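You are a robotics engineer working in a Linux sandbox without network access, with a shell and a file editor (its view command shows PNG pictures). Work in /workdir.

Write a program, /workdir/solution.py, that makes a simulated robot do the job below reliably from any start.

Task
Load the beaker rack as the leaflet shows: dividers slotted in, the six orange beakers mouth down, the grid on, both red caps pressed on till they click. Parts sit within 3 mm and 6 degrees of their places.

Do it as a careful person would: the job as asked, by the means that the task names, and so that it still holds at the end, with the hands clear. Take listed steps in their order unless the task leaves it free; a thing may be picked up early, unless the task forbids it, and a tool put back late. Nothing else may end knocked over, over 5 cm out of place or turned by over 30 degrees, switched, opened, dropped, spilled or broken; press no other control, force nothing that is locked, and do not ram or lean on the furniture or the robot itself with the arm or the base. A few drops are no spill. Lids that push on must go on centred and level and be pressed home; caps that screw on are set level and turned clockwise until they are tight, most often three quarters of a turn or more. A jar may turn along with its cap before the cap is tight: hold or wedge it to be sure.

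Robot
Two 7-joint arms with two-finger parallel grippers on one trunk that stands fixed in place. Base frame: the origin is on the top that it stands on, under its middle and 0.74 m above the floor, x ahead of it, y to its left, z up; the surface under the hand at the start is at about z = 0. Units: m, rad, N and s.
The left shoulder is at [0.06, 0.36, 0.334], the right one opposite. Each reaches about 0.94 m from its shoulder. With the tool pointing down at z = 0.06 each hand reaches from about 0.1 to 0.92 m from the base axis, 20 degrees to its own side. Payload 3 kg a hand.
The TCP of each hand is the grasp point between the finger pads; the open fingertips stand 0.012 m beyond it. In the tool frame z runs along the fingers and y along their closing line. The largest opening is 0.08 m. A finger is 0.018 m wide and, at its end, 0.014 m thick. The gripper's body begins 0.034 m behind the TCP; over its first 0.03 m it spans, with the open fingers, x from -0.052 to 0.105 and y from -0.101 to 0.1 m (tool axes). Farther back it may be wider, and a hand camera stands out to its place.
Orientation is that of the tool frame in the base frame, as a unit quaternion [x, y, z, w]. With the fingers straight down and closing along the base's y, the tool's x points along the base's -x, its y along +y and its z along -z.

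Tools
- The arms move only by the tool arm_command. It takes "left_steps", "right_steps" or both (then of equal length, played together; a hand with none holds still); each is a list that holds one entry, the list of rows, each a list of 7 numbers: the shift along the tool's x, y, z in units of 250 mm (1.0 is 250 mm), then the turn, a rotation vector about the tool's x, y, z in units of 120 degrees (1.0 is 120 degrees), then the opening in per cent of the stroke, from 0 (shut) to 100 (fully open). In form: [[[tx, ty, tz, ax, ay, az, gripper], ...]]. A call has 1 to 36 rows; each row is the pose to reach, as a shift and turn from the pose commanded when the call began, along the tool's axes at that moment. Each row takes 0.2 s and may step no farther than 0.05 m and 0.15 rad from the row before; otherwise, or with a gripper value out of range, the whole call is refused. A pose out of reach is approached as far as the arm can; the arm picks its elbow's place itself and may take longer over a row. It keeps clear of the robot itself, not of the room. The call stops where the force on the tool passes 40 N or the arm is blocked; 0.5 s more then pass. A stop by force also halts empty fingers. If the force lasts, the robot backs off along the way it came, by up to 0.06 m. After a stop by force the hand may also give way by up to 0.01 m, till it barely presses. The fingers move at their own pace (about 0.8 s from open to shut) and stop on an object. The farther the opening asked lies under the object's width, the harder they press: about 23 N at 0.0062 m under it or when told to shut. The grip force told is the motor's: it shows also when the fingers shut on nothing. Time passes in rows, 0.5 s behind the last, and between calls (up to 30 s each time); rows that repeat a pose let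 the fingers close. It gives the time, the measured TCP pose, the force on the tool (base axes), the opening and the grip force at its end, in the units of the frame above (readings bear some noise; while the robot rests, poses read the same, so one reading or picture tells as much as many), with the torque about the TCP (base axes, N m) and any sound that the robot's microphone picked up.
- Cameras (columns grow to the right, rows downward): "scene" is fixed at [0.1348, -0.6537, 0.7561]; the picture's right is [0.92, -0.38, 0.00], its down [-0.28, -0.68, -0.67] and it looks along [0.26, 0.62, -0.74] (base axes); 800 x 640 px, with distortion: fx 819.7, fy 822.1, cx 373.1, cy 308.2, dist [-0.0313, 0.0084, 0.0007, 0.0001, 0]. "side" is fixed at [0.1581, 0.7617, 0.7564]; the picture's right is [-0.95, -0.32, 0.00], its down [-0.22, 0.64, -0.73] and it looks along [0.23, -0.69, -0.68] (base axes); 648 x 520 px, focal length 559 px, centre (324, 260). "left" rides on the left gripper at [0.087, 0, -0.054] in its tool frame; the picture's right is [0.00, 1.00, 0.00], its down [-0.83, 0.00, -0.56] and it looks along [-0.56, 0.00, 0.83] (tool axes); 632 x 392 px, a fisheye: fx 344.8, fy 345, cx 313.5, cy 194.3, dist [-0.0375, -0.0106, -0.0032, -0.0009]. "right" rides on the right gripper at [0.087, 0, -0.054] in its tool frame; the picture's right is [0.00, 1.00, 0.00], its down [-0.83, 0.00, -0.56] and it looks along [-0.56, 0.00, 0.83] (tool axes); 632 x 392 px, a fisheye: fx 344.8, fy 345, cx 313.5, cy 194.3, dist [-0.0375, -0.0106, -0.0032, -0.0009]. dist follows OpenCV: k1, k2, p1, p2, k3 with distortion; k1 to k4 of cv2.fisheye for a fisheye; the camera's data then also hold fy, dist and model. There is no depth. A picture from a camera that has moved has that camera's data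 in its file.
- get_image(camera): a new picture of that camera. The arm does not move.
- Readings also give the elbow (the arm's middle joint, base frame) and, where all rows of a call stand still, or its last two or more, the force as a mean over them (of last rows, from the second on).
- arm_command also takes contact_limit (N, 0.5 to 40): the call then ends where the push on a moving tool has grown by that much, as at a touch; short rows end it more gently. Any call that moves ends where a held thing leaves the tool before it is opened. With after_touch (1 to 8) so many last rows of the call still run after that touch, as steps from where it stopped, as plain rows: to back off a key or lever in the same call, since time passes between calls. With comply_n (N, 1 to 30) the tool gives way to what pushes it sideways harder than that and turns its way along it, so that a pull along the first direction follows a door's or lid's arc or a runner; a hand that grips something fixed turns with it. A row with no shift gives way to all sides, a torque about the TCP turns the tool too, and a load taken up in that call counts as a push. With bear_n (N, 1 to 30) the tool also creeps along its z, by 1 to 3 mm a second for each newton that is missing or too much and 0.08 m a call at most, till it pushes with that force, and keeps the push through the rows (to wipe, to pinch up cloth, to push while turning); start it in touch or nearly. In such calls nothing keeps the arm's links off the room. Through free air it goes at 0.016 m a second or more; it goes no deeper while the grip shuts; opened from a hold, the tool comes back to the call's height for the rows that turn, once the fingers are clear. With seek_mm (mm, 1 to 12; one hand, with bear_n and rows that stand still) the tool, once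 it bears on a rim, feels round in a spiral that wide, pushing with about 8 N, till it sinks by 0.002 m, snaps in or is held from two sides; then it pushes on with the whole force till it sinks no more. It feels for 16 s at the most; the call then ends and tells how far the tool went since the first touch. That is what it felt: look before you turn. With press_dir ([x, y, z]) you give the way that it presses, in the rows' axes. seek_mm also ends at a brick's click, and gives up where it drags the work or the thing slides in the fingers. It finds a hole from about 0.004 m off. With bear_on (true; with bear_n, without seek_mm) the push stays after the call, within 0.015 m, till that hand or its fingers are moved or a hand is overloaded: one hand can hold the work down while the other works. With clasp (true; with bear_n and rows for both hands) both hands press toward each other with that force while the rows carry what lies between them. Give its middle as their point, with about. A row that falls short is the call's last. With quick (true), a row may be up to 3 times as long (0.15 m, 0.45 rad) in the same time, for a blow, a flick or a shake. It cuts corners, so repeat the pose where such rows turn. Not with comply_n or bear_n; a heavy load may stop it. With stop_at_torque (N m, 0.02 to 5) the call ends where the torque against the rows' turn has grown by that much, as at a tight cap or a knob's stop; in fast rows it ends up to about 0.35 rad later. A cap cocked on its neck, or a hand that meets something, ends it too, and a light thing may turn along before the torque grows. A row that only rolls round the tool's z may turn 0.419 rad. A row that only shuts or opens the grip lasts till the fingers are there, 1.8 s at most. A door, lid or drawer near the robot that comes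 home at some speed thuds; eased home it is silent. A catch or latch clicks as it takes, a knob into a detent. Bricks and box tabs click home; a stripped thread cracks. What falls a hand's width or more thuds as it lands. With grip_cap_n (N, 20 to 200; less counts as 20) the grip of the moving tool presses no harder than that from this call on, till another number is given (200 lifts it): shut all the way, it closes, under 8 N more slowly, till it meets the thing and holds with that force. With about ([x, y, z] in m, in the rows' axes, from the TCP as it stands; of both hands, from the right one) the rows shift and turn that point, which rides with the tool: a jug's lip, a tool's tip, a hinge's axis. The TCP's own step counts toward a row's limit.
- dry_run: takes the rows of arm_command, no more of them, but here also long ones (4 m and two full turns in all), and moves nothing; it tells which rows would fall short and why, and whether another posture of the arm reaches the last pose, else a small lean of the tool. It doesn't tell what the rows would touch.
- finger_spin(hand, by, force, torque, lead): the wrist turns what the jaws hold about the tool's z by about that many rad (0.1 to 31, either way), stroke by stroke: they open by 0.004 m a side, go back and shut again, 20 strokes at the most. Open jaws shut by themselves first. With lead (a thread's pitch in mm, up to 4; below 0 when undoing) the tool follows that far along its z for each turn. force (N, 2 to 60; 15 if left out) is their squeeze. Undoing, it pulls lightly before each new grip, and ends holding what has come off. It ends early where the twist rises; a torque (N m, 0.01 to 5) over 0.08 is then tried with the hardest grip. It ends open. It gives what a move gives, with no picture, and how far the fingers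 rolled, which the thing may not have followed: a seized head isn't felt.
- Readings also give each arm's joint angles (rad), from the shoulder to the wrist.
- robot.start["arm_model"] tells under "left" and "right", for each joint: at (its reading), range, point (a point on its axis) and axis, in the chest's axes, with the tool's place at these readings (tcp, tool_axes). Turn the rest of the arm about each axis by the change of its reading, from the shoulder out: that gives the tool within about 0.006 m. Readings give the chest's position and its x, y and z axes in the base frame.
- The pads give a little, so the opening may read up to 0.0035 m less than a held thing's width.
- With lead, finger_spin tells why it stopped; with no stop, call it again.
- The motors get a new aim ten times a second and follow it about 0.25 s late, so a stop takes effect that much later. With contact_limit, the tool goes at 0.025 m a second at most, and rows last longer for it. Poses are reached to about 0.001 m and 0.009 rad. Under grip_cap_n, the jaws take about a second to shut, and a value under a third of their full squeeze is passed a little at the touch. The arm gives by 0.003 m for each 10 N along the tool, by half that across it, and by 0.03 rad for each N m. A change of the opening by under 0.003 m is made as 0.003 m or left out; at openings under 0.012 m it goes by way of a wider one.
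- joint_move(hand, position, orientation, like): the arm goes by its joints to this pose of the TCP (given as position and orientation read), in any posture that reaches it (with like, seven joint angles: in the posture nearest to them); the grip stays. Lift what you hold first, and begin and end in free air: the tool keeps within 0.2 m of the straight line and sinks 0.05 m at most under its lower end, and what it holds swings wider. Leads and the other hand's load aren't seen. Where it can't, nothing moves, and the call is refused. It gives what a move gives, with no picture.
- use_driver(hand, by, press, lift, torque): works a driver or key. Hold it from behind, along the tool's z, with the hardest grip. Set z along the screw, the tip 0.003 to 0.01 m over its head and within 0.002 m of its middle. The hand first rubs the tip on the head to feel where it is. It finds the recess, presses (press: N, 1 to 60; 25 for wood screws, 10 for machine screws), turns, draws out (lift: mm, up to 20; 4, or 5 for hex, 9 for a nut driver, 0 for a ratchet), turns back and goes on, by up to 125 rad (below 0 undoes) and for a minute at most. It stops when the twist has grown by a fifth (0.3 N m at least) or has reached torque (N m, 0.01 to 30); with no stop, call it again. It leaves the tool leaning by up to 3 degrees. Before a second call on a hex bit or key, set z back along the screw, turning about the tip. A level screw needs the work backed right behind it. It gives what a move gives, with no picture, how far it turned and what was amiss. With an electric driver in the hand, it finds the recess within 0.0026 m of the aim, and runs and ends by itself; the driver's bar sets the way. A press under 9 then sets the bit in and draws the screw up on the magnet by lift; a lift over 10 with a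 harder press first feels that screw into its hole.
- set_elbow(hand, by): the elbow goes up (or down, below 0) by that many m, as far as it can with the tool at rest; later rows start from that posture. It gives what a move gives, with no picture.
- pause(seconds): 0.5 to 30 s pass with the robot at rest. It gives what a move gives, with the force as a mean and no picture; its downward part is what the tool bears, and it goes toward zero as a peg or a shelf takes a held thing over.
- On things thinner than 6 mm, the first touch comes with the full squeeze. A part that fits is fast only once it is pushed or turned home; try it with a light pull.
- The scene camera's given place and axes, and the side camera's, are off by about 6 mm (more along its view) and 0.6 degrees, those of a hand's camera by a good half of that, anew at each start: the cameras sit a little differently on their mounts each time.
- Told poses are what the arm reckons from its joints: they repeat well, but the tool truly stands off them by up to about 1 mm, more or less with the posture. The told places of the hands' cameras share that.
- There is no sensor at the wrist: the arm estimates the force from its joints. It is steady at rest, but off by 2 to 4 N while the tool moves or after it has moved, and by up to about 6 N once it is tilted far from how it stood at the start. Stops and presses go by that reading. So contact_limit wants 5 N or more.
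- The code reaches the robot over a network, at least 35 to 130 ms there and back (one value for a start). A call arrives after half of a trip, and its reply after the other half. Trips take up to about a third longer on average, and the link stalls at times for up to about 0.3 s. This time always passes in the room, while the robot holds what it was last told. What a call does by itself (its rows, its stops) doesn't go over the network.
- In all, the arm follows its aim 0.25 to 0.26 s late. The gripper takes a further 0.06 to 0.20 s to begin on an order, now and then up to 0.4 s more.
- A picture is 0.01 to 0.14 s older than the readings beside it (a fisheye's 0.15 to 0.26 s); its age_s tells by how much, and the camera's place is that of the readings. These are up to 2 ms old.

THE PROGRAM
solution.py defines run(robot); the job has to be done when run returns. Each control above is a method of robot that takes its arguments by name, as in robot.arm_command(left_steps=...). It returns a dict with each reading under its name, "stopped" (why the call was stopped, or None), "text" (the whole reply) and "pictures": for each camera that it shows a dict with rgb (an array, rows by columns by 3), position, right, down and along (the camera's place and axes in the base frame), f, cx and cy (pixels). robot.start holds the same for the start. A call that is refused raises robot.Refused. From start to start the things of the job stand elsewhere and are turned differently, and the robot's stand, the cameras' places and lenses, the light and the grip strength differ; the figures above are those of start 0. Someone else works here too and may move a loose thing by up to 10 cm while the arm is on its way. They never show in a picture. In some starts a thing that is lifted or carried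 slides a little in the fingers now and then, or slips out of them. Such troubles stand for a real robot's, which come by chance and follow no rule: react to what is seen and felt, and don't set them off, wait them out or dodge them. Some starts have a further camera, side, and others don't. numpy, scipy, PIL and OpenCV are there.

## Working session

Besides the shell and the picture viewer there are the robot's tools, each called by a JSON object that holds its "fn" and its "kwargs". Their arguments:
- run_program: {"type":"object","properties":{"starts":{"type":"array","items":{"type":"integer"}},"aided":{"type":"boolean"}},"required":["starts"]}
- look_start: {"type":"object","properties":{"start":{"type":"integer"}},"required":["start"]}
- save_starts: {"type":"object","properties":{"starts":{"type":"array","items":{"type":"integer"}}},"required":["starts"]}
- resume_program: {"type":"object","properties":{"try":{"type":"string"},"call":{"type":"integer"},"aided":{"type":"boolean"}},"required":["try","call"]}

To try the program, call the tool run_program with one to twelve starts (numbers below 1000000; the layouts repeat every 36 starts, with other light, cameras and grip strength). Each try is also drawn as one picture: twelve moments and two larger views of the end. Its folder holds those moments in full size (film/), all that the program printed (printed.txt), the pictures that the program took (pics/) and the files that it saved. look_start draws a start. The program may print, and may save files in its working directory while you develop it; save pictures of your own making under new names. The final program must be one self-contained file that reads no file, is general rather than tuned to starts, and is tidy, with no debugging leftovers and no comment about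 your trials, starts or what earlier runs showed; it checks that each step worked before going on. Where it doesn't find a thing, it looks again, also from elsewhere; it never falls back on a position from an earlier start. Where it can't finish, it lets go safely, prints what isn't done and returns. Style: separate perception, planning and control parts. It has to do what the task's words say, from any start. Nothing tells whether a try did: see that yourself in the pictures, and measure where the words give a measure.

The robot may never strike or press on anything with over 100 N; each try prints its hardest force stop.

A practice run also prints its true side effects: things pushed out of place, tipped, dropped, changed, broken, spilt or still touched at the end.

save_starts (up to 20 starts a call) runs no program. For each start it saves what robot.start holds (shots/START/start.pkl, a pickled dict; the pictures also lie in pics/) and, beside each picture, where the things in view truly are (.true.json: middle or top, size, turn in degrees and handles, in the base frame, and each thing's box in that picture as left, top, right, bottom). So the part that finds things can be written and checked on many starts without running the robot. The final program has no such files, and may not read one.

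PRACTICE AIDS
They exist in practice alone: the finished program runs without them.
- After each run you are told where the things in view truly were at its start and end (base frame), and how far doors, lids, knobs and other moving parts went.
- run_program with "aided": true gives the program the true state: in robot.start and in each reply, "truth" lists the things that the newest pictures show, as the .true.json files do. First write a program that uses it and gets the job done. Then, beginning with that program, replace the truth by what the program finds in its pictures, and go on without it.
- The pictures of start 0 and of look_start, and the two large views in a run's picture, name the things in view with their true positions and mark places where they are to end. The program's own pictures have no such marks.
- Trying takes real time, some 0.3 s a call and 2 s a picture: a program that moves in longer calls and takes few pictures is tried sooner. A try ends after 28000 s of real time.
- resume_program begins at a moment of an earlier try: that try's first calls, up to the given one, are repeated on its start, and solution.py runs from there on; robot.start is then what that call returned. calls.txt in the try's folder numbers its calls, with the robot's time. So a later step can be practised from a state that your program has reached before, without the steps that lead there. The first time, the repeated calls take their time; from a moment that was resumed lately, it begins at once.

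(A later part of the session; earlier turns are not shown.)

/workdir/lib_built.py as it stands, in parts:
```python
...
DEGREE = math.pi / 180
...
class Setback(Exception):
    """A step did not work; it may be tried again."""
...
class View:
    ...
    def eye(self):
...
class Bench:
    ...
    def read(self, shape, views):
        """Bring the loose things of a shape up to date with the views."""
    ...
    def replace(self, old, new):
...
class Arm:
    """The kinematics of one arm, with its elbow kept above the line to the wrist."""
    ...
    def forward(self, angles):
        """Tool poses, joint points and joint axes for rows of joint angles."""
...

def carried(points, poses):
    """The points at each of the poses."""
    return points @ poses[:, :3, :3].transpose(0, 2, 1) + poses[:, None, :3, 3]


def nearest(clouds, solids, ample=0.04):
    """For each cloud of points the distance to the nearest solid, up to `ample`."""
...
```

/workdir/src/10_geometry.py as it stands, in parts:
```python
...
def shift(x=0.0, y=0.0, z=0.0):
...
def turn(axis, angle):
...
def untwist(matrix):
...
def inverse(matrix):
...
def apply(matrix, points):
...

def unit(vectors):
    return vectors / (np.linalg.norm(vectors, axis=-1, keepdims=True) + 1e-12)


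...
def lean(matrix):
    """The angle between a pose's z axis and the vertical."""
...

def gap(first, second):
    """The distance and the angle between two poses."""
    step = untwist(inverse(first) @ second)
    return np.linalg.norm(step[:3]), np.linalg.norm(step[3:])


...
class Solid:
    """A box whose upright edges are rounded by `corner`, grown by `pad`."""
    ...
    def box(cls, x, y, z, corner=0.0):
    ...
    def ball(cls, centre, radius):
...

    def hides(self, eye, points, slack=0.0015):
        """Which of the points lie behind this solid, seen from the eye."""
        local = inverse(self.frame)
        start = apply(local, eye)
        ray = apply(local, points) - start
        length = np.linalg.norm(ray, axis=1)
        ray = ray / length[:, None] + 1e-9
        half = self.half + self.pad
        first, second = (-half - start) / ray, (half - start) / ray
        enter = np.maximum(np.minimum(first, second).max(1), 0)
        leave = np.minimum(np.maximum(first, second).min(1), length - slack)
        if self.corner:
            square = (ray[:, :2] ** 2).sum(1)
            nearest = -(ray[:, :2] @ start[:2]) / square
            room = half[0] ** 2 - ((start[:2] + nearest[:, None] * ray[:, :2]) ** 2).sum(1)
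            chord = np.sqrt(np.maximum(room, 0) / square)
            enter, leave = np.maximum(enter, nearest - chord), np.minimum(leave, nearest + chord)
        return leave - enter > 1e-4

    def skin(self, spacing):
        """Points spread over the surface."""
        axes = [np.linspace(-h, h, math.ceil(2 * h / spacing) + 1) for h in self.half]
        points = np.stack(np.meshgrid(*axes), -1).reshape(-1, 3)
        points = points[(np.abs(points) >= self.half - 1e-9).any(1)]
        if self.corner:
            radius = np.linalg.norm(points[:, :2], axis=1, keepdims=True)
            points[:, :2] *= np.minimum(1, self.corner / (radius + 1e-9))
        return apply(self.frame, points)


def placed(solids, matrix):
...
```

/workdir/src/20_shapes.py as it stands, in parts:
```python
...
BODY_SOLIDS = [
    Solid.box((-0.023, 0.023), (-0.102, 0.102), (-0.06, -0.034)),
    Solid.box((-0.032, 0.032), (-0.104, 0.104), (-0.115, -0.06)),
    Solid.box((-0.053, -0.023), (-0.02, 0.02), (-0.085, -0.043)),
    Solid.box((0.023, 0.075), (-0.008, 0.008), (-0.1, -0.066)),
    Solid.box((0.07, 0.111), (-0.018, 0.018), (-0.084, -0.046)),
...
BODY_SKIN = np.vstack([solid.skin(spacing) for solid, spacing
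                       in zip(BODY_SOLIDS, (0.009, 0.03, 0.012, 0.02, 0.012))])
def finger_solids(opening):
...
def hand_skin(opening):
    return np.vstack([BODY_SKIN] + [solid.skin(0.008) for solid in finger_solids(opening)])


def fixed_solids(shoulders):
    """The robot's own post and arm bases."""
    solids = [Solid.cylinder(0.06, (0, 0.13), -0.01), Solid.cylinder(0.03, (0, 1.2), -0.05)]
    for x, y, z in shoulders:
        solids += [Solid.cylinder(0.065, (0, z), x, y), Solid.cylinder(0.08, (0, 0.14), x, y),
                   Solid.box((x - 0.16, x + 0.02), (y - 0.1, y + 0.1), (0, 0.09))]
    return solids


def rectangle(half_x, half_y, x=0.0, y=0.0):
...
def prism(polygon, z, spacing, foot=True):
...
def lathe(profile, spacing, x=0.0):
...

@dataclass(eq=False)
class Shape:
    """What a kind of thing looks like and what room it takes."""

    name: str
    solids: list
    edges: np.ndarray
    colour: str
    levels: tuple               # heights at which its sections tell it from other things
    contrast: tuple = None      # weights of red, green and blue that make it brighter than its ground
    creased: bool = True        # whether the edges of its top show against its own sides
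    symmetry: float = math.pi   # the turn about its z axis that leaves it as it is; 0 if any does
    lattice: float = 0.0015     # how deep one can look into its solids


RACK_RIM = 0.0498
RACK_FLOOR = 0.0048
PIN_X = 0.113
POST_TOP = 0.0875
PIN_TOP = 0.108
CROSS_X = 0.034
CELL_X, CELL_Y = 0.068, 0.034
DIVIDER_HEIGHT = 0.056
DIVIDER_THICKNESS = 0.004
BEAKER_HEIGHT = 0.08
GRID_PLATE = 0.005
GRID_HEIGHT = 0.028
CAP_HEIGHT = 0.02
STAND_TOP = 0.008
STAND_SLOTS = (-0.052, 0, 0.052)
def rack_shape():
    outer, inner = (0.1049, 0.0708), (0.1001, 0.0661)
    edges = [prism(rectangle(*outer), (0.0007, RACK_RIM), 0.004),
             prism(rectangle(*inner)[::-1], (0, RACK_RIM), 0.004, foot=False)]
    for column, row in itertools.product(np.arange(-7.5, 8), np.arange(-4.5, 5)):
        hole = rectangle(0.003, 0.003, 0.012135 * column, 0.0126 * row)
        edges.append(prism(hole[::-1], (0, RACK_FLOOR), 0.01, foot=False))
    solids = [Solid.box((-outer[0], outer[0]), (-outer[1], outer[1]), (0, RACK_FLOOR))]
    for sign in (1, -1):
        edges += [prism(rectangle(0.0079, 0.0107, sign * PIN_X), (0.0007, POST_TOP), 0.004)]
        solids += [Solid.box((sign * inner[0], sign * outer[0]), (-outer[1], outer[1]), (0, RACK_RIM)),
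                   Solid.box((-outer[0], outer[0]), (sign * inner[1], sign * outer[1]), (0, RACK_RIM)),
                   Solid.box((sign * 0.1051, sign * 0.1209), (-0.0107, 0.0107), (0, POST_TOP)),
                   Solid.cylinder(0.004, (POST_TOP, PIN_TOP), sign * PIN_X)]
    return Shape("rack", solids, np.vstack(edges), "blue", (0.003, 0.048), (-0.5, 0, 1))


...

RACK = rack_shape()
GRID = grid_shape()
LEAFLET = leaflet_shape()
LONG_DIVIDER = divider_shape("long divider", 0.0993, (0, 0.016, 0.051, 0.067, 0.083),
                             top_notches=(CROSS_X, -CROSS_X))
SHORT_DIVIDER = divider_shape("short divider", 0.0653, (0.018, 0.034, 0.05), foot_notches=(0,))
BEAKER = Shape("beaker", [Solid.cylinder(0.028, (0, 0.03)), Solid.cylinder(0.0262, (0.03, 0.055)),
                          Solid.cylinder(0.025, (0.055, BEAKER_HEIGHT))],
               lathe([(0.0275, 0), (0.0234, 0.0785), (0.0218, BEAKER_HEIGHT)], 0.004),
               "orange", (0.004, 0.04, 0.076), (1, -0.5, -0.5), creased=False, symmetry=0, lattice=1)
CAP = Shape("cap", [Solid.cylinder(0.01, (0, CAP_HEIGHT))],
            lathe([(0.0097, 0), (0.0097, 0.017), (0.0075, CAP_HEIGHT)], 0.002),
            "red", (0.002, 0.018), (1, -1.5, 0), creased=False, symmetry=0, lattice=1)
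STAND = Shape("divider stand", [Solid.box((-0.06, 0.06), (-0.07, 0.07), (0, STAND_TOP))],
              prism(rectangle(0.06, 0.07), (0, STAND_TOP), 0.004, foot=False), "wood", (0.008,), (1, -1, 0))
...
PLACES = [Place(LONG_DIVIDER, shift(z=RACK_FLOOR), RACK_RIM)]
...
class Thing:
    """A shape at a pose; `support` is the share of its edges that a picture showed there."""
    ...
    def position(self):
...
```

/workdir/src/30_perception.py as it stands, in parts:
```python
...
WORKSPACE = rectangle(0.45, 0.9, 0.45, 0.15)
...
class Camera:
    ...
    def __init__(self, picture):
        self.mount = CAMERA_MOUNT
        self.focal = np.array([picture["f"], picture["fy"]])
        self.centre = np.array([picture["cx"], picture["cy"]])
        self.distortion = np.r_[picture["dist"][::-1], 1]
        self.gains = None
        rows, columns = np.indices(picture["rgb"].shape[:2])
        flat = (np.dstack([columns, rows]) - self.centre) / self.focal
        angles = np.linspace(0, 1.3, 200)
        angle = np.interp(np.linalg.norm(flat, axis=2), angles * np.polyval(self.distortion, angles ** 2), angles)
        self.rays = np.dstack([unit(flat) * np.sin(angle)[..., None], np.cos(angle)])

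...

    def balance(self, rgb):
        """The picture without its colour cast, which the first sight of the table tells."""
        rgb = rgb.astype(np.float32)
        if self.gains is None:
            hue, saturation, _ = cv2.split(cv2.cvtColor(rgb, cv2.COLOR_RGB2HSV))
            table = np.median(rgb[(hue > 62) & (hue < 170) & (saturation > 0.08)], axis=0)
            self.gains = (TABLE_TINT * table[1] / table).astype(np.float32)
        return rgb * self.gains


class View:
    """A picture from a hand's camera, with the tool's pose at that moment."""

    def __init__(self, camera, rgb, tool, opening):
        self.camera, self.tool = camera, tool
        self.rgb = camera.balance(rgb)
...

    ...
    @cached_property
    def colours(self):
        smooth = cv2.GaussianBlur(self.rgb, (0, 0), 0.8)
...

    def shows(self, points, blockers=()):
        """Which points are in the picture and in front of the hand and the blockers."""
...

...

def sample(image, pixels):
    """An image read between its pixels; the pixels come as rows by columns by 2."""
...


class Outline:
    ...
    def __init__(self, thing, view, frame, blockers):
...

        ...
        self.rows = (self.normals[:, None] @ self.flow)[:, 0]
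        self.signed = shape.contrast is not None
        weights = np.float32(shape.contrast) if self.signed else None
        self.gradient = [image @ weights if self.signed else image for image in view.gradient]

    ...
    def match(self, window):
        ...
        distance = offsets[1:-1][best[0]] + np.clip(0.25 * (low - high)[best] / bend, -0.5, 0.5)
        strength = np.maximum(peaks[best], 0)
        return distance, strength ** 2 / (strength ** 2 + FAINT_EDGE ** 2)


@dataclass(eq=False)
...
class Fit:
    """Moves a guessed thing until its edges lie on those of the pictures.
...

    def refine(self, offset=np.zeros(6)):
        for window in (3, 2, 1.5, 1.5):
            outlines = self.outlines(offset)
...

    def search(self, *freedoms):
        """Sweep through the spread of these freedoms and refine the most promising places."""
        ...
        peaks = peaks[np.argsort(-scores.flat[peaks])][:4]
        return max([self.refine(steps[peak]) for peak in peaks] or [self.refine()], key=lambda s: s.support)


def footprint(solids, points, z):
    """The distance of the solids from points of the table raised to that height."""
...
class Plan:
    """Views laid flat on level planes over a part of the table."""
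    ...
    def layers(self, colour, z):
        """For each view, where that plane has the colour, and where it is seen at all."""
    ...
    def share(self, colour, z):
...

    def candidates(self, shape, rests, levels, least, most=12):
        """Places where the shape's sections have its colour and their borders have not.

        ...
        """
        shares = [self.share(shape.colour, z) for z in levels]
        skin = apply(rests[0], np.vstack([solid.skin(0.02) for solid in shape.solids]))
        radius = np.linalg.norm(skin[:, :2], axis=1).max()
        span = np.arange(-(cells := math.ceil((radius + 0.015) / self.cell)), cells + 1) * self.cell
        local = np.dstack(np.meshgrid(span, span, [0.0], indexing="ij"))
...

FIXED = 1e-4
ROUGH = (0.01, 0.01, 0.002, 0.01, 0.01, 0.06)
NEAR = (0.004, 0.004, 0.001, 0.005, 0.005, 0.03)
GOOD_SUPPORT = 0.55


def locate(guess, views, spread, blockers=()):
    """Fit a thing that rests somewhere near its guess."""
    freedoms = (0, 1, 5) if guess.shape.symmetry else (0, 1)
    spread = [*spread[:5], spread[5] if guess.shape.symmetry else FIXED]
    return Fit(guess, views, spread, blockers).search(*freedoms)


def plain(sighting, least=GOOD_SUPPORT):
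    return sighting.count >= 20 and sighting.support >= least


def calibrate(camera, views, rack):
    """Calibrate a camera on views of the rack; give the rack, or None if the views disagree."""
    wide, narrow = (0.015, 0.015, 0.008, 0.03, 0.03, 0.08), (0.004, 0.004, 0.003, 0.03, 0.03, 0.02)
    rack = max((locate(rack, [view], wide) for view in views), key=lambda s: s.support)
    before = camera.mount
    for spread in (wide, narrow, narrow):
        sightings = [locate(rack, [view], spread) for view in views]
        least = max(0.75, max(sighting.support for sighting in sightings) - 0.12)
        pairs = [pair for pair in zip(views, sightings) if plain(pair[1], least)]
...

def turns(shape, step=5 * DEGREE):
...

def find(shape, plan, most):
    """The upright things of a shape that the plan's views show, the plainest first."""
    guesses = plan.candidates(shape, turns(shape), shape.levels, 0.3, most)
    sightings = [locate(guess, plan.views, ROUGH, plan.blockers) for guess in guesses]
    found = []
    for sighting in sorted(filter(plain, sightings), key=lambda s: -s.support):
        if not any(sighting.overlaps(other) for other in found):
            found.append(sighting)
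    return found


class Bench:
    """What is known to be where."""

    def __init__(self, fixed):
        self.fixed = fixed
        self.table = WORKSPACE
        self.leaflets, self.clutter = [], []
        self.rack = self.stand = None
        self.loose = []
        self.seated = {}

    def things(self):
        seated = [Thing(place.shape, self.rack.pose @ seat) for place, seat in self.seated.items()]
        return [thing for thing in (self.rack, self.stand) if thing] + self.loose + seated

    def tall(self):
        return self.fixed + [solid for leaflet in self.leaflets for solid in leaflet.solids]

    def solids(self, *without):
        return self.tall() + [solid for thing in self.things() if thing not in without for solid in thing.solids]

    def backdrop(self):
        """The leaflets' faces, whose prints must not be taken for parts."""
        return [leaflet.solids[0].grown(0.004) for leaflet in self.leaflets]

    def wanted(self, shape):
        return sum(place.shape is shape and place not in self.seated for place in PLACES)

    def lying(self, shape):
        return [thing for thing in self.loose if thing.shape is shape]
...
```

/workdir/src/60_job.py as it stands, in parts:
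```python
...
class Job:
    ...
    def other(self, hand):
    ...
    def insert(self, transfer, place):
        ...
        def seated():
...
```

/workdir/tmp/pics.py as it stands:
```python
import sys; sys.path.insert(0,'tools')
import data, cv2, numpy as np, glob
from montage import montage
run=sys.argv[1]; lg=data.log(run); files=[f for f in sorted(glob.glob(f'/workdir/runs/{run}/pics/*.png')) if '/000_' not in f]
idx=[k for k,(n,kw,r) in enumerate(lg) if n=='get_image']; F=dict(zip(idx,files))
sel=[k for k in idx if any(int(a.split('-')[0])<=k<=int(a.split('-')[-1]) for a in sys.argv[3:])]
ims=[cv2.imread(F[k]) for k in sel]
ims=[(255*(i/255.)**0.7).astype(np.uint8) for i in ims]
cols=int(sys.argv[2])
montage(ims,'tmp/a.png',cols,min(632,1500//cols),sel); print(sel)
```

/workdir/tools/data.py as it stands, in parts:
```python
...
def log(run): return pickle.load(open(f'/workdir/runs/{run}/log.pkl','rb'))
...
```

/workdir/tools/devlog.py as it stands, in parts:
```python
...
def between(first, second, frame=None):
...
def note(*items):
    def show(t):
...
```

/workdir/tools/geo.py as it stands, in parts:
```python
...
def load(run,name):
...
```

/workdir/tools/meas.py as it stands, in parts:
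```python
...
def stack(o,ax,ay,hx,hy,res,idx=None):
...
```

View /workdir/tmp/a.png

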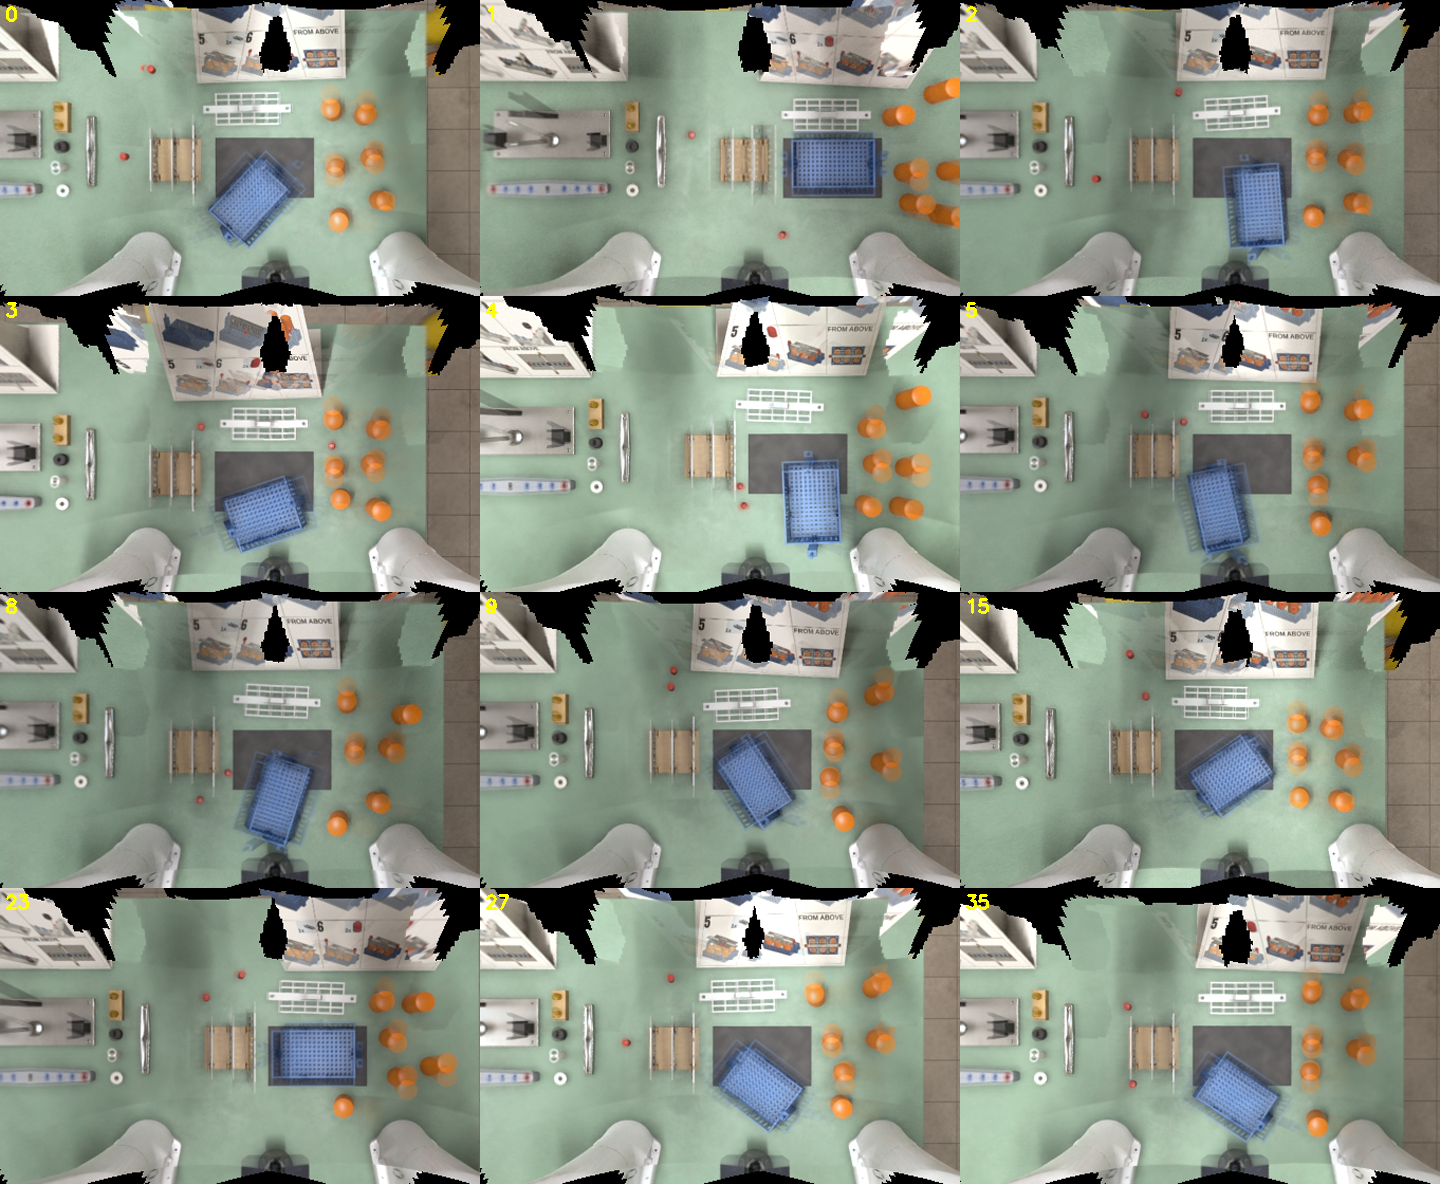

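```bash
cd /workdir && python3 tmp/show.py 011_start2 214 217 | cut -c1-330; python3 tmp/show.py 011_start7 186 187| cut -c1-300; python3 - <<'E'
import sys; sys.path.insert(0,'tools')
import data, numpy as np, lib_built as L
lg=data.log('011_start2'); a=L.Arm(lg[0][2],'right')
for q4 in (2.6,2.7,2.8,2.9,3.0):
    t,p,ax=a.forward(np.array([[0,0,0,q4,0,0.5,0]])); print(q4,np.round([np.linalg.norm(p[0,k]-p[0,1]) for k in (4,5,6)],3))
print(np.round(a.points,3))
E
```

```text
214 left 14 {} t519.2 [ 183.2 -218.9  208.7] q [-1.15 -0.37  2.42  2.02  0.57  0.92 -1.94] mine [ 1.32  0.28  0.    2.04  0.28  0.84 -1.75] F [-0.6, 0.7, 0.7] 
216 left 3 {} t520.9 [ 183.2 -218.9  208.6] q [-1.15 -0.37  2.42  2.02  0.57  0.92 -1.93] mine [ 1.32  0.28  0.    2.04  0.28  0.84 -1.75] F [-0.6, 0.7, 0.7] 
217 left 14 {'contact_limit': 8} t523.8 [ 183.4 -218.7  175.5] q [-1.48 -0.36  2.79  2.05  0.46  0.81 -1.88] mine [ 1.32  0.33  0.    2.06  0.3   0.77 -1.77] F [-0.5, 0.6, -0.3] 
186 left 30 {} t443.6 [ 200.2 -175.3  223. ] q [-0.59 -0.65  1.67  2.24  1.4   1.19  1.1 ] mine [1.23 0.11 0.   2.3  0.88 0.68 1.33] F [-0.8, -0.7, -2.5] 
2.6 [0.352 0.352 0.45 ]
2.7 [0.321 0.321 0.417]
2.8 [0.289 0.289 0.384]
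2.9 [0.257 0.257 0.352]
3.0 [0.225 0.225 0.321]
[[ 0.06  -0.36   0.334]
 [ 0.06  -0.36   0.334]
 [-0.007 -0.356  0.643]
 [ 0.072 -0.337  0.66 ]
 [ 0.406 -0.271  0.464]
 [ 0.406 -0.271  0.464]
 [ 0.493 -0.256  0.357]]
```

```bash
cd /workdir && mkdir -p old && cp -r src old/src_v1 && python3 - <<'E'
import re
p='src/10_geometry.py'; s=open(p).read()
a=s.index('    def hides(self'); b=s.index('    def skin(self')
s=s[:a]+'''    def span(self, eye, rays):
        """The distances at which unit rays from the eye enter and leave this solid."""
        start = (eye - self.frame[:3, 3]) @ self.frame[:3, :3]
        rays = rays @ self.frame[:3, :3] + 1e-9
        half = self.half + self.pad
        first, second = (-half - start) / rays, (half - start) / rays
        enter, leave = np.maximum(np.minimum(first, second).max(1), 0), np.maximum(first, second).min(1)
        if self.corner:
            square = (rays[:, :2] ** 2).sum(1)
            nearest = -(rays[:, :2] @ start[:2]) / square
            room = half[0] ** 2 - ((start[:2] + nearest[:, None] * rays[:, :2]) ** 2).sum(1)
            chord = np.sqrt(np.maximum(room, 0) / square)
            enter, leave = np.maximum(enter, nearest - chord), np.minimum(leave, nearest + chord)
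        return enter, leave

    def hides(self, eye, points, slack=0.0015):
        """Which of the points lie behind this solid, seen from the eye."""
        length = np.linalg.norm(points - eye, axis=1)
        enter, leave = self.span(eye, (points - eye) / length[:, None])
        return np.minimum(leave, length - slack) - enter > 1e-4

'''+s[b:]
s=s.replace('''def gap(first, second):''','''def levelled(matrix):
    """The pose turned about its own z axis until its y axis is level."""
    return matrix @ turn(Z, math.atan2(matrix[2, 1], matrix[2, 0]))


def gap(first, second):''')
s+='''

def grown(solids, margin):
    return [solid.grown(margin) for solid in solids]


def skin_of(solids, spacing):
    return np.vstack([solid.skin(spacing) for solid in solids])
'''
open(p,'w').write(s)

p='src/20_shapes.py'; s=open(p).read()
s=s.replace('''np.vstack([BODY_SKIN] + [solid.skin(0.008) for solid in finger_solids(opening)])''','''np.vstack([BODY_SKIN, skin_of(finger_solids(opening), 0.008)])''')
s=s.replace('''                   Solid.box((x - 0.16, x + 0.02), (y - 0.1, y + 0.1), (0, 0.09))]''','''                   Solid.box((x - 0.16, x + 0.02), (y - 0.1, y + 0.1), (0, 0.09)), Solid.ball((x, y, z), 0.1)]''')
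s=s.replace('''    lattice: float = 0.0015     # how deep one can look into its solids
''','''    lattice: float = 0.0015     # how deep one can look into its solids

    @property
    def round(self):
        return not self.symmetry

    @cached_property
    def skin(self):
        return skin_of(self.solids, 0.012)

    @cached_property
    def middle(self):
        return (self.skin.min(0) + self.skin.max(0)) / 2
''')
s=s.replace('''        edges += [prism(rectangle(0.0079, 0.0107, sign * PIN_X), (0.0007, POST_TOP), 0.004)]
''','''        edges += [prism(rectangle(0.0079, 0.0107, sign * PIN_X), (0.0007, POST_TOP), 0.004),
                  lathe([(0.004, POST_TOP + GRID_PLATE), (0.004, PIN_TOP - 0.003)], 0.001, sign * PIN_X, ends=False)]
''')
open(p,'w').write(s)
E
python3 - <<'E'
import sys; sys.path.insert(0,'/workdir/tools'); sys.path.insert(0,'/workdir')
import data
for r in ('011_start10','011_start11','011_start12'):
    lg=data.log(r); print(r,[k for k,(n,kw,rr) in enumerate(lg) if n=='get_image'][-12:])
E
grep -n -A9 "pick .* cap" runs/011_start10/notes.txt | cut -c1-170 | head -12
```

```text
011_start10 [312, 315, 317, 322, 324, 326, 331, 336, 338, 341, 343, 348]
011_start11 [294, 297, 299, 304, 308, 310, 315, 319, 321, 324, 326, 331]
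011_start12 [6, 8, 11, 13, 17, 19, 21, 24, 26, 28, 32]
77:#301 pick left cap(0.4412 0.2856 -0.0008 y-0.0 l0.0 s0.97) moved [-0.2 0.3 -0.2 -0.0 0.0 -0.0] grip [0.0 0.0 16.0 0.0 180.0 0.0] 4.46 [1.0, 0.95]
78-#305 gripped 0.0187 35.3 [ 0.7 -0.7  1.2]
79-#306 reference 30 1 [-0.8 -0.1 0.1 -0.0 2.7 0.0]
80-#310   rack 224 0.85 [0.6 1.9 0.5 -0.1 0.2 -0.1] load 31 0.77 [-0.2 0.0 0.3 0.0 -1.3 -0.0] 0.0187
81-#312   rack 202 0.88 [0.2 -0.4 0.5 0.1 0.2 0.1] load 31 0.94 [0.0 -0.0 0.3 -0.0 -1.8 -0.0] 0.0187
82-#314     > {'stopped': "stopped in row 13 (left hand): the force on the tool changed by as much as was asked; the commanded pose now lies on the row's line, as far alo
83-#314 inserted True [-0.5 0.6 1.4 -0.3 -0.3 -0.1] [ 0.4 -0.8  1.1] 0.0187
84-#316     > {'stopped': "stopped in row 13 (left hand): the force on the tool changed by as much as was asked; the commanded pose now lies on the row's line, as far alo
85-#316 pressed True [-0.5 0.9 -1.0 -0.0 0.3 0.0] [-1.6  0.2  4. ] 0.0185
86-#322 placed 60 0.97 [-0.6 4.0 -1.1 -0.3 -0.2 0.0]
87:#326 pick left cap(0.3413 0.2368 0.0002 y-0.0 l0.2 s0.99) moved [0.3 -0.1 0.4 0.0 -0.1 0.0] grip [0.0 0.0 16.0 -0.0 -168.0 -0.0] 3.11 [1.0, 1.0]
88-#330 gripped 0.0189 34.6 [ 0.5 -0.5  1.4]
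```

```bash
cd /workdir && python3 tmp/pics.py 011_start10 3 310-322
```

```text
[310, 312, 315, 317, 322]
```

View /workdir/tmp/a.png

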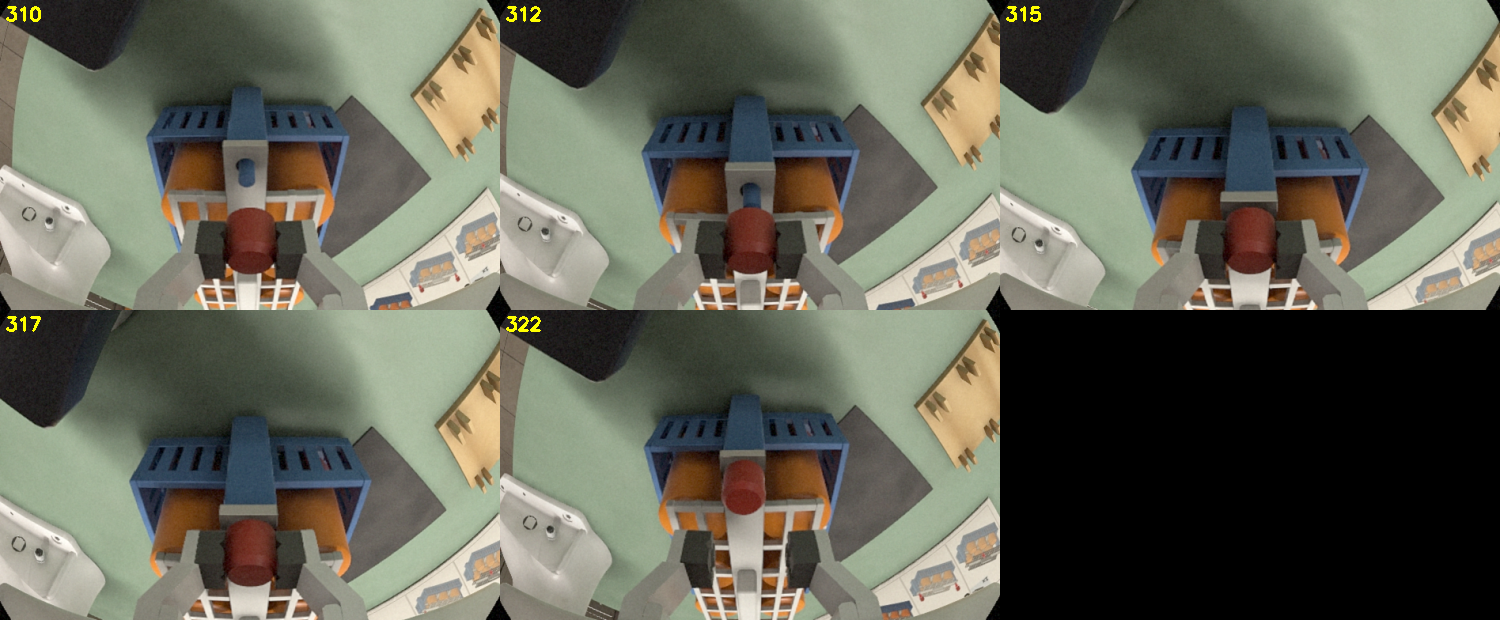

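```bash
cd /workdir && python3 - <<'E'
p='src/20_shapes.py'; s=open(p).read()
s=s.replace('''lathe([(0.004, POST_TOP + GRID_PLATE), (0.004, PIN_TOP - 0.003)], 0.001, sign * PIN_X, ends=False)]''','''lathe([(0.004, POST_TOP), (0.004, PIN_TOP - 0.003), (0.002, PIN_TOP)], 0.0015, sign * PIN_X)]''')
s=s.replace('''"blue", (0.003, 0.048), (-0.5, 0, 1))''','''"blue", (0.003, 0.048), (-0.8, 0, 1))''')
s=s.replace('''RACK = rack_shape()
''','''def stand_shape():
    solids = [Solid.box((-0.06, 0.06), (-0.07, 0.07), (0, STAND_TOP))]
    solids += [Solid.box((x - 0.008, x + 0.008), (slot + y - 0.002, slot + y + 0.002), (STAND_TOP, 0.027))
               for x in (0.049, -0.049) for slot in STAND_SLOTS for y in (0.005, -0.005)]
    edges = prism(rectangle(0.06, 0.07), (0, STAND_TOP), 0.004, foot=False)
    return Shape("divider stand", solids, edges, "wood", (0.004,), (1, -1, 0))


RACK = rack_shape()
STAND = stand_shape()
''')
a=s.index('STAND = Shape("divider stand"'); b=s.index('@dataclass(eq=False)\nclass Place')
s=s[:a]+'''DIVIDERS = (LONG_DIVIDER, SHORT_DIVIDER)
ORDER = (*DIVIDERS, BEAKER, GRID, CAP)


'''+s[b:]
s=s.replace('''            lathe([(0.0097, 0), (0.0097, 0.017), (0.0075, CAP_HEIGHT)], 0.002),''','''            lathe([(0.0097, 0), (0.0097, 0.017), (0.0075, CAP_HEIGHT)], 0.002),''')
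a=s.index('    @property\n    def position(self)')
s=s[:a]+'''    @property
    def skin(self):
        return apply(self.pose, self.shape.skin)

    @property
    def middle(self):
        return apply(self.pose, self.shape.middle)

    def distance(self, points):
        return np.min([solid.distance(points) for solid in self.solids], axis=0)

    def overlaps(self, other):
        """Whether the two take up the same room, so that they cannot both be there."""
        return other.solids[0].distance(self.skin).mean() < 0.2 * min(self.shape.solids[0].half[0], 0.05)
'''
open(p,'w').write(s)

p='src/30_perception.py'; s=open(p).read()
a=s.index('class View:'); b=s.index('    @cached_property\n    def gradient')
s=s[:a]+'''class Viewpoint:
    """A hand's camera at a pose of the tool."""

    def __init__(self, camera, tool, opening):
        self.camera, self.tool = camera, tool
        self.hand = placed(grown(BODY_SOLIDS[:1], 0.003) + grown(finger_solids(opening), 0.0015), tool)

    @property
    def pose(self):
        return self.tool @ self.camera.mount

    @property
    def eye(self):
        return self.pose[:3, 3]

    def project(self, points):
        return self.camera.project(apply(inverse(self.pose), points))

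    def shows(self, points, blockers=()):
        """Which points are in the picture and in front of the hand and the blockers."""
        shown = self.camera.frames(self.project(points))
        for solid in [*self.hand, *blockers]:
            if shown.any():
                shown[shown] = ~solid.hides(self.eye, points[shown])
        return shown

    def depth(self, solids):
        """For each pixel the distance to the nearest of the solids, 9 m where there is none."""
        coarse = self.camera.rays[1::3, 1::3]
        rays = coarse.reshape(-1, 3) @ self.pose[:3, :3].T
        depth = np.full(len(rays), 9, np.float32)
        for solid in solids:
            enter, leave = solid.span(self.eye, rays)
            depth = np.where(enter < np.minimum(leave, depth), enter, depth)
        depth = cv2.erode(np.float32(depth).reshape(coarse.shape[:2]), np.ones((3, 3)))
        return cv2.resize(depth, self.camera.size, interpolation=cv2.INTER_NEAREST_EXACT)

    def clear(self, blockers):
        """The pixels that show none of the hand and the blockers."""
        return np.float32((self.depth([*self.hand, *blockers]) > 1) & self.camera.usable)


class View(Viewpoint):
    """A picture from a hand's camera, with the tool's pose at that moment."""

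    def __init__(self, camera, rgb, tool, opening):
        super().__init__(camera, tool, opening)
        self.rgb = camera.balance(rgb)

'''+s[b:]
a=s.index('    def shows(self, points, blockers=()):',s.index('def colours')); b=s.index('def sample(image')
s=s[:a]+'''    def tint(self, colour, points):
        """How much of a colour the picture has at the points."""
        return sample(self.colours[colour], self.project(points)[None])[0]


'''+s[b:]
s=s.replace('''        self.gains = None
        rows, columns = np.indices(picture["rgb"].shape[:2])
        flat = (np.dstack([columns, rows]) - self.centre) / self.focal
''','''        self.gains = None
        self.size = picture["rgb"].shape[1::-1]
        pixels = np.dstack(np.meshgrid(*map(np.arange, self.size)))
        self.usable = self.frames(pixels)
        flat = (pixels - self.centre) / self.focal
''')
s=s.replace('''    def balance(self, rgb):''','''    def frames(self, pixels):
        """Which pixels lie in the part of the picture that the lens draws well."""
        inside = ((pixels > 3) & (pixels < np.subtract(self.size, 4))).all(-1)
        return inside & (np.linalg.norm((pixels - self.centre) / self.focal, axis=-1) < 0.95)

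    def balance(self, rgb):''')
s=s.replace('''        self.signed = shape.contrast is not None
''','''        self.colour = view.colours[shape.colour] if shape.round else None
        self.signed = shape.contrast is not None
''')
s=s.replace('''        strength = np.maximum(peaks[best], 0)
''','''        strength = np.maximum(peaks[best], 0)
        if self.colour is not None:
            strength *= sample(self.colour, (self.pixels + (distance[:, None] - 2.5) * self.normals)[None])[0]
''')
s=s.replace('''    def refine(self, offset=np.zeros(6)):
        for window in (3, 2, 1.5, 1.5):''','''    def refine(self, offset=np.zeros(6), windows=(3, 2, 1.5, 1.5)):
        for window in windows:''')
s=s.replace('''        skin = apply(rests[0], np.vstack([solid.skin(0.02) for solid in shape.solids]))
        radius = np.linalg.norm(skin[:, :2], axis=1).max()
''','''        radius = np.linalg.norm(shape.skin[:, :2], axis=1).max()
''')
a=s.index('    def candidates(self'); b=s.index('        shares = [self.share')
s=s[:a]+'''    def candidates(self, shape, rests, least, most):
        """Places where the shape's sections have its colour and their borders have not.

        `rests` are the poses to try at the origin; the best places come first.
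        """
        levels = shape.levels
'''+s[b:]
a=s.index('FIXED = 1e-4'); b=s.index('def calibrate(')
s=s[:a]+'''FIXED = 1e-4
ROUGH = (0.01, 0.01, 0.002, 0.01, 0.01, 0.06)
NEAR = (0.004, 0.004, 0.001, 0.005, 0.005, 0.03)
SLID = (0.006, 0.006, 1e-5, 1e-5, 1e-5, 0.04)
TUMBLED = (0.005, 0.005, 0.005, 0.1, 0.1, 0.1)
UPRIGHT = 6 * DEGREE


def locate(guess, views, spread, blockers=()):
    """Fit a thing that rests somewhere near its guess."""
    turning = not guess.shape.round or lean(guess.pose) > UPRIGHT
    spread = [*spread[:5], spread[5] if turning else FIXED]
    fit = Fit(guess, views, spread, blockers, pose(guess.pose[:3, 3]))
    return fit.search(*(0, 1, 5)[:2 + turning])


def plain(sighting, least=0.55):
    return sighting.count >= 20 and sighting.support >= least


def plainest(sightings):
    return max(sightings, key=lambda sighting: sighting.support * (sighting.count >= 20))


'''+s[b:]
s=s.replace('''    rack = max((locate(rack, [view], wide) for view in views), key=lambda s: s.support)''','''    rack = plainest(locate(rack, [view], wide) for view in views)''')
s=s.replace('''max([self.refine(steps[peak]) for peak in peaks] or [self.refine()], key=lambda s: s.support)''','''plainest([self.refine(steps[peak]) for peak in peaks] or [self.refine()])''')
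a=s.index('def find(shape')
s=s[:a]+'''def find(shape, plan, most):
    """Fits of upright things of a shape to what the plan's views show."""
    return [locate(guess, plan.views, ROUGH, plan.blockers) for guess in plan.candidates(shape, turns(shape), 0.3, most)]


class Traces:
    """A volume that tells where all views show a colour that no known thing accounts for."""

    HEIGHT = 0.18

    def __init__(self, colour, views, outline, known, backdrop):
        self.low = np.r_[outline.min(0), 0]
        high = np.r_[outline.max(0), self.HEIGHT]
        self.cell = max(0.003, (np.prod(high - self.low) / 6e5) ** (1 / 3))
        axes = [np.arange(low, top, self.cell) for low, top in zip(self.low, high)]
        self.points = np.stack(np.meshgrid(*axes, indexing="ij"), -1).reshape(len(axes[0]), -1, 3)
        solids = backdrop + [solid for thing in known for solid in thing.solids]
        alike = backdrop + [solid.grown(0.002) for thing in known if thing.shape.colour == colour
                            for solid in thing.solids]
        total = count = 0
        for view in views:
            coloured = view.colours[colour]
            telling = view.clear([]) * (1 - coloured * (view.depth(alike) < 1))
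            pixels = view.project(self.points)
            in_front = np.linalg.norm(self.points - view.eye, axis=2) < sample(view.depth(solids), pixels) + 0.003
            total = total + sample(telling * (2 * coloured - 1), pixels) * in_front
            count = count + sample(telling, pixels) * in_front
        self.volume = (total / np.maximum(count, 0.6 * len(views))).reshape(list(map(len, axes)))

    def score(self, shape, poses):
        points = carried(shape.skin[::len(shape.skin) // 150 + 1], poses)
        indices = (points - self.low).transpose(2, 0, 1) / self.cell
        below = np.maximum(-points[..., 2].min(1) - 0.001, 0)
        return ndimage.map_coordinates(self.volume, indices, order=1, mode="nearest").mean(1) - 30 * below

    def candidates(self, shape, most=3):
        """For the largest patches, the pose in which the shape covers most of the colour."""
        labels, _ = ndimage.label(self.volume > 0.6, np.ones((3, 3, 3)))
        sizes = np.bincount(labels.flat)[1:]
        random = np.random.default_rng(0)
        for label in 1 + np.argsort(-sizes)[:most]:
            middles = random.choice(self.points.reshape(-1, 3)[labels.flatten() == label], 8000)
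            turned = Rotation.random(len(middles), rng=random)
            for scale in np.geomspace(1, 0.06, 10):
                poses = np.tile(np.eye(4), (len(middles), 1, 1))
                poses[:, :3, :3], poses[:, :3, 3] = turned.as_matrix(), middles - turned.apply(shape.middle)
                scores = self.score(shape, poses)
                best = np.repeat(np.argsort(-scores)[:60], 60)
                steps = scale * random.normal(size=(len(best), 6)) * random.random((len(best), 1))
                middles, turned = middles[best] + 0.02 * steps[:, :3], Rotation.from_rotvec(0.3 * steps[:, 3:]) * turned[best]
            if scores.max() > 0.15:
                yield Thing(shape, poses[scores.argmax()], scores.max())


def settle(guess, views, blockers):
    """Fit a thing that may lie in any way; which end is which is decided by its edges."""
    shape = guess.shape
    rests = [pose(rotation=guess.pose[:3, :3]) @ turn(X, angle) for angle in (0, math.pi)]
    if shape is CAP:
        rests += [np.eye(4), turn(X, math.pi)]
        rests += [turn(Z, angle * DEGREE) @ turn(X, math.pi / 2) for angle in range(0, 360, 30)]
    sightings = []
    for rest in rests:
        frame = pose(guess.middle) @ rest
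        spread = (*TUMBLED[:5], FIXED if shape.round else TUMBLED[5])
        fit = Fit(Thing(shape, frame @ pose(-shape.middle)), views, spread, blockers, frame)
        sightings += [fit.refine(windows=(6, 5, 4, 3, 2, 1.5, 1.5)), fit.search(0, 1, 2)]
    best = plainest(sightings)
    if shape.round:
        best.pose = levelled(best.pose)
    return best


def in_hand(load, views, tool, spread, blockers=()):
    """Fit a held thing, whose pose is in the tool frame; it can slide and swing between the pads."""
    sighting = Fit(Thing(load.shape, tool @ load.pose), views, spread, blockers, tool).search(0, 2, 4)
    sighting.pose = inverse(tool) @ sighting.pose
    return sighting


class Bench:
    """What is known to be where."""

    PARTS_HEIGHT = 0.118

    def __init__(self, fixed):
        self.fixed = fixed
        self.table = WORKSPACE
        self.bare = np.empty((0, 3))
        self.leaflets = []
        self.rack = self.stand = None
        self.loose = []
        self.seated = {}
        self.unknown_height = 0.28

    def part(self, place):
        return Thing(place.shape, self.rack.pose @ self.seated.get(place, place.pose))

    def things(self, *without):
        """All known things but the given things and the parts in the given places."""
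        things = [thing for thing in (self.rack, self.stand, *self.loose) if thing and thing not in without]
        return things + [self.part(place) for place in self.seated if place not in without]

    def tall(self):
        return self.fixed + [solid for leaflet in self.leaflets for solid in leaflet.solids]

    def solids(self, *without):
        return self.tall() + [solid for thing in self.things(*without) for solid in thing.solids]

    def height(self):
        """The height over which a hand passes clear of all but the tall things."""
        return max(self.PARTS_HEIGHT, self.unknown_height, *(thing.skin[:, 2].max() for thing in self.loose))

    def backdrop(self):
        """The robot's bases and the leaflets' faces, whose prints must not be taken for parts."""
        return grown(self.fixed + [leaflet.solids[0] for leaflet in self.leaflets], 0.004)

    def vacant(self, shape):
        return [place for place in PLACES if place.shape is shape and place not in self.seated]

    def lying(self, shape):
        return [thing for thing in self.loose if thing.shape is shape]

    def missing(self, shape):
        return len(self.vacant(shape)) - len(self.lying(shape))

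    def on_rack(self, thing):
        return (np.abs(apply(inverse(self.rack.pose), thing.skin)[:, :2]) < RACK_INSIDE).all(1).any()

    def replace(self, old, new=None):
        self.loose = [thing for thing in self.loose if thing is not old] + ([new] if new else [])

    def admit(self, sightings, least=0.62):
        """Take in the plain sightings of missing things that are not known already."""
        for sighting in sorted(sightings, key=lambda s: -s.support):
            known = any(sighting.overlaps(thing) for thing in self.things() if thing.shape.colour == sighting.shape.colour)
            if plain(sighting, least) and self.missing(sighting.shape) > 0 and not known:
                self.loose.append(sighting)

    def plan(self, views, cell):
        return Plan(views, self.table, self.backdrop(), cell)

    def read_table(self, views):
        """Find the table's outline, its bare places and the leaflets that stand on it."""
        plan = Plan(views, WORKSPACE, cell=0.008)
        labels, _ = ndimage.label(ndimage.binary_opening(plan.share("table", 0)[0] > 0.6, iterations=2))
        top = plan.points[(labels > 0) & (np.bincount(labels.flat)[labels] * plan.cell ** 2 > 0.015)]
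        if not len(top):
            raise Setback("the table is not in sight")
        self.table = cv2.convexHull(np.float32(top[:, :2]))[:, 0]
        plan = Plan(views, self.table, cell=0.008)
        plan.within[np.abs(plan.points[..., 0] - self.table[:, 0].max() + 0.2) > 0.1] = 0
        self.leaflets = []
        for guess in plan.candidates(LEAFLET, [turn(Z, angle * DEGREE) for angle in range(-12, 13, 3)], 0.45, 4):
            leaflet = locate(guess, views, (0.03, 0.06, 0.003, FIXED, 0.02, 0.06))
            if plain(leaflet, 0.4) and not any(leaflet.overlaps(other) for other in self.leaflets):
                self.leaflets.append(leaflet)

    def read_bare(self, views):
        """Note the places where something could be set down, were no part in the way."""
        plan = self.plan(views, 0.008)
        bare = np.max([coloured for coloured, _ in plan.layers("table", 0)], axis=0) > 0.5
        for thing in self.loose:
            bare |= footprint(thing.solids, plan.points, 0.002) < 0.03
        room = ndimage.distance_transform_edt(np.pad(bare * plan.within, 1))[1:-1, 1:-1] * plan.cell
        self.bare = plan.points[::4, ::4][room[::4, ::4] > 0.05]

    def guess_rack(self, views):
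        guesses = self.plan(views, 0.005).candidates(RACK, turns(RACK), 0.2, 1)
        return guesses[0] if guesses else None

    def read_rack(self, views, blockers=()):
        """Follow a small slide of the rack; tell whether the views show it there."""
        rack = locate(self.rack, views, SLID, self.solids(self.rack) + list(blockers))
        note("  rack", rack.count, round(rack.support, 2), between(self.rack.pose, rack.pose))  #DEV
        if plain(rack, 0.6):
            self.rack = rack
        return self.rack is rack

    def read_stand(self, views):
        """Find the stand and the dividers in its slots."""
        best = (0, None, [])
        for guess in self.plan(views, 0.005).candidates(STAND, turns(STAND), 0.25, 3):
            for quarter in (0, math.pi / 2):
                stand = locate(Thing(STAND, guess.pose @ turn(Z, quarter)), views, (0.02, 0.02, *ROUGH[2:5], 0.14))
                if plain(stand, 0.4):
                    dividers = [self._slotted(stand.pose @ shift(0, y, STAND_TOP), views) for y in STAND_SLOTS]
                    mark = stand.support + sum(plain(divider, 0.62) for divider in dividers)
                    best = max(best, (mark, stand, dividers), key=lambda entry: entry[0])
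        if best[1] and not any(best[1].overlaps(thing) for thing in self.things(self.stand)):
            self.stand = best[1]
            self.admit(best[2])

    @staticmethod
    def _slotted(slot, views):
        long, short = (locate(Thing(shape, slot), views, (0.01, 0.01, *NEAR[2:])) for shape in DIVIDERS)
        return long if long.support > short.support - 0.05 else short

    def read_upright(self, shape, views):
        """Look for missing things of a shape that stand as they did at first."""
        if self.missing(shape) > 0 and shape in DIVIDERS:
            self.read_stand(views)
        elif self.missing(shape) > 0:
            found = find(shape, self.plan(views, 0.003 if shape.round else 0.004), len(self.vacant(shape)) + 3)
            self.admit(thing for thing in found if not self.on_rack(thing))

    def forget_moved(self, views):
        """Forget the loose beakers and caps whose places lack their colour; give what was forgotten."""
        moved = []
        for thing, view in itertools.product(self.loose, views):
            if thing.shape.round and thing not in moved:
                core = (3 * thing.skin + thing.middle) / 4
                shown = view.shows(core, grown(self.solids(thing), 0.003))
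                if shown.mean() > 0.6 and view.tint(thing.shape.colour, core[shown]).mean() < 0.55:
                    moved.append(thing)
        self.loose = [thing for thing in self.loose if thing not in moved]
        return moved

    def suspects(self, shape, views, outline):
        """Guesses of things of a shape in any pose within the outline."""
        return Traces(shape.colour, views, outline, self.things(), self.backdrop()).candidates(shape)

    def read_seat(self, place, views):
        """A sighting of the part in its place, and its shift and turn from where it should be."""
        guess = self.part(place)
        seen = locate(guess, views, (0.005, 0.005, FIXED if place.shape is BEAKER else 0.002, 0.002, 0.002, 0.03),
                      self.solids(place))
        error = untwist(inverse(place.pose) @ inverse(self.rack.pose) @ seen.pose)
        return seen, error
'''
open(p,'w').write(s)
s=open('src/20_shapes.py').read()
s=s.replace('RACK_RIM = 0.0498\n','RACK_INSIDE = (0.1001, 0.0661)\nRACK_RIM = 0.0498\n').replace('(0.1049, 0.0708), (0.1001, 0.0661)','(0.1049, 0.0708), RACK_INSIDE')
open('src/20_shapes.py','w').write(s)
s=open('src/10_geometry.py').read()
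s=s.replace('''def unit(vectors):''','''def carried(points, poses):
    """The points at each of the poses."""
    return points @ poses[:, :3, :3].transpose(0, 2, 1) + poses[:, None, :3, 3]


def unit(vectors):''')
open('src/10_geometry.py','w').write(s)
E
python3 -c "import scipy; print(scipy.__version__)"
```

```text
1.16.1
```

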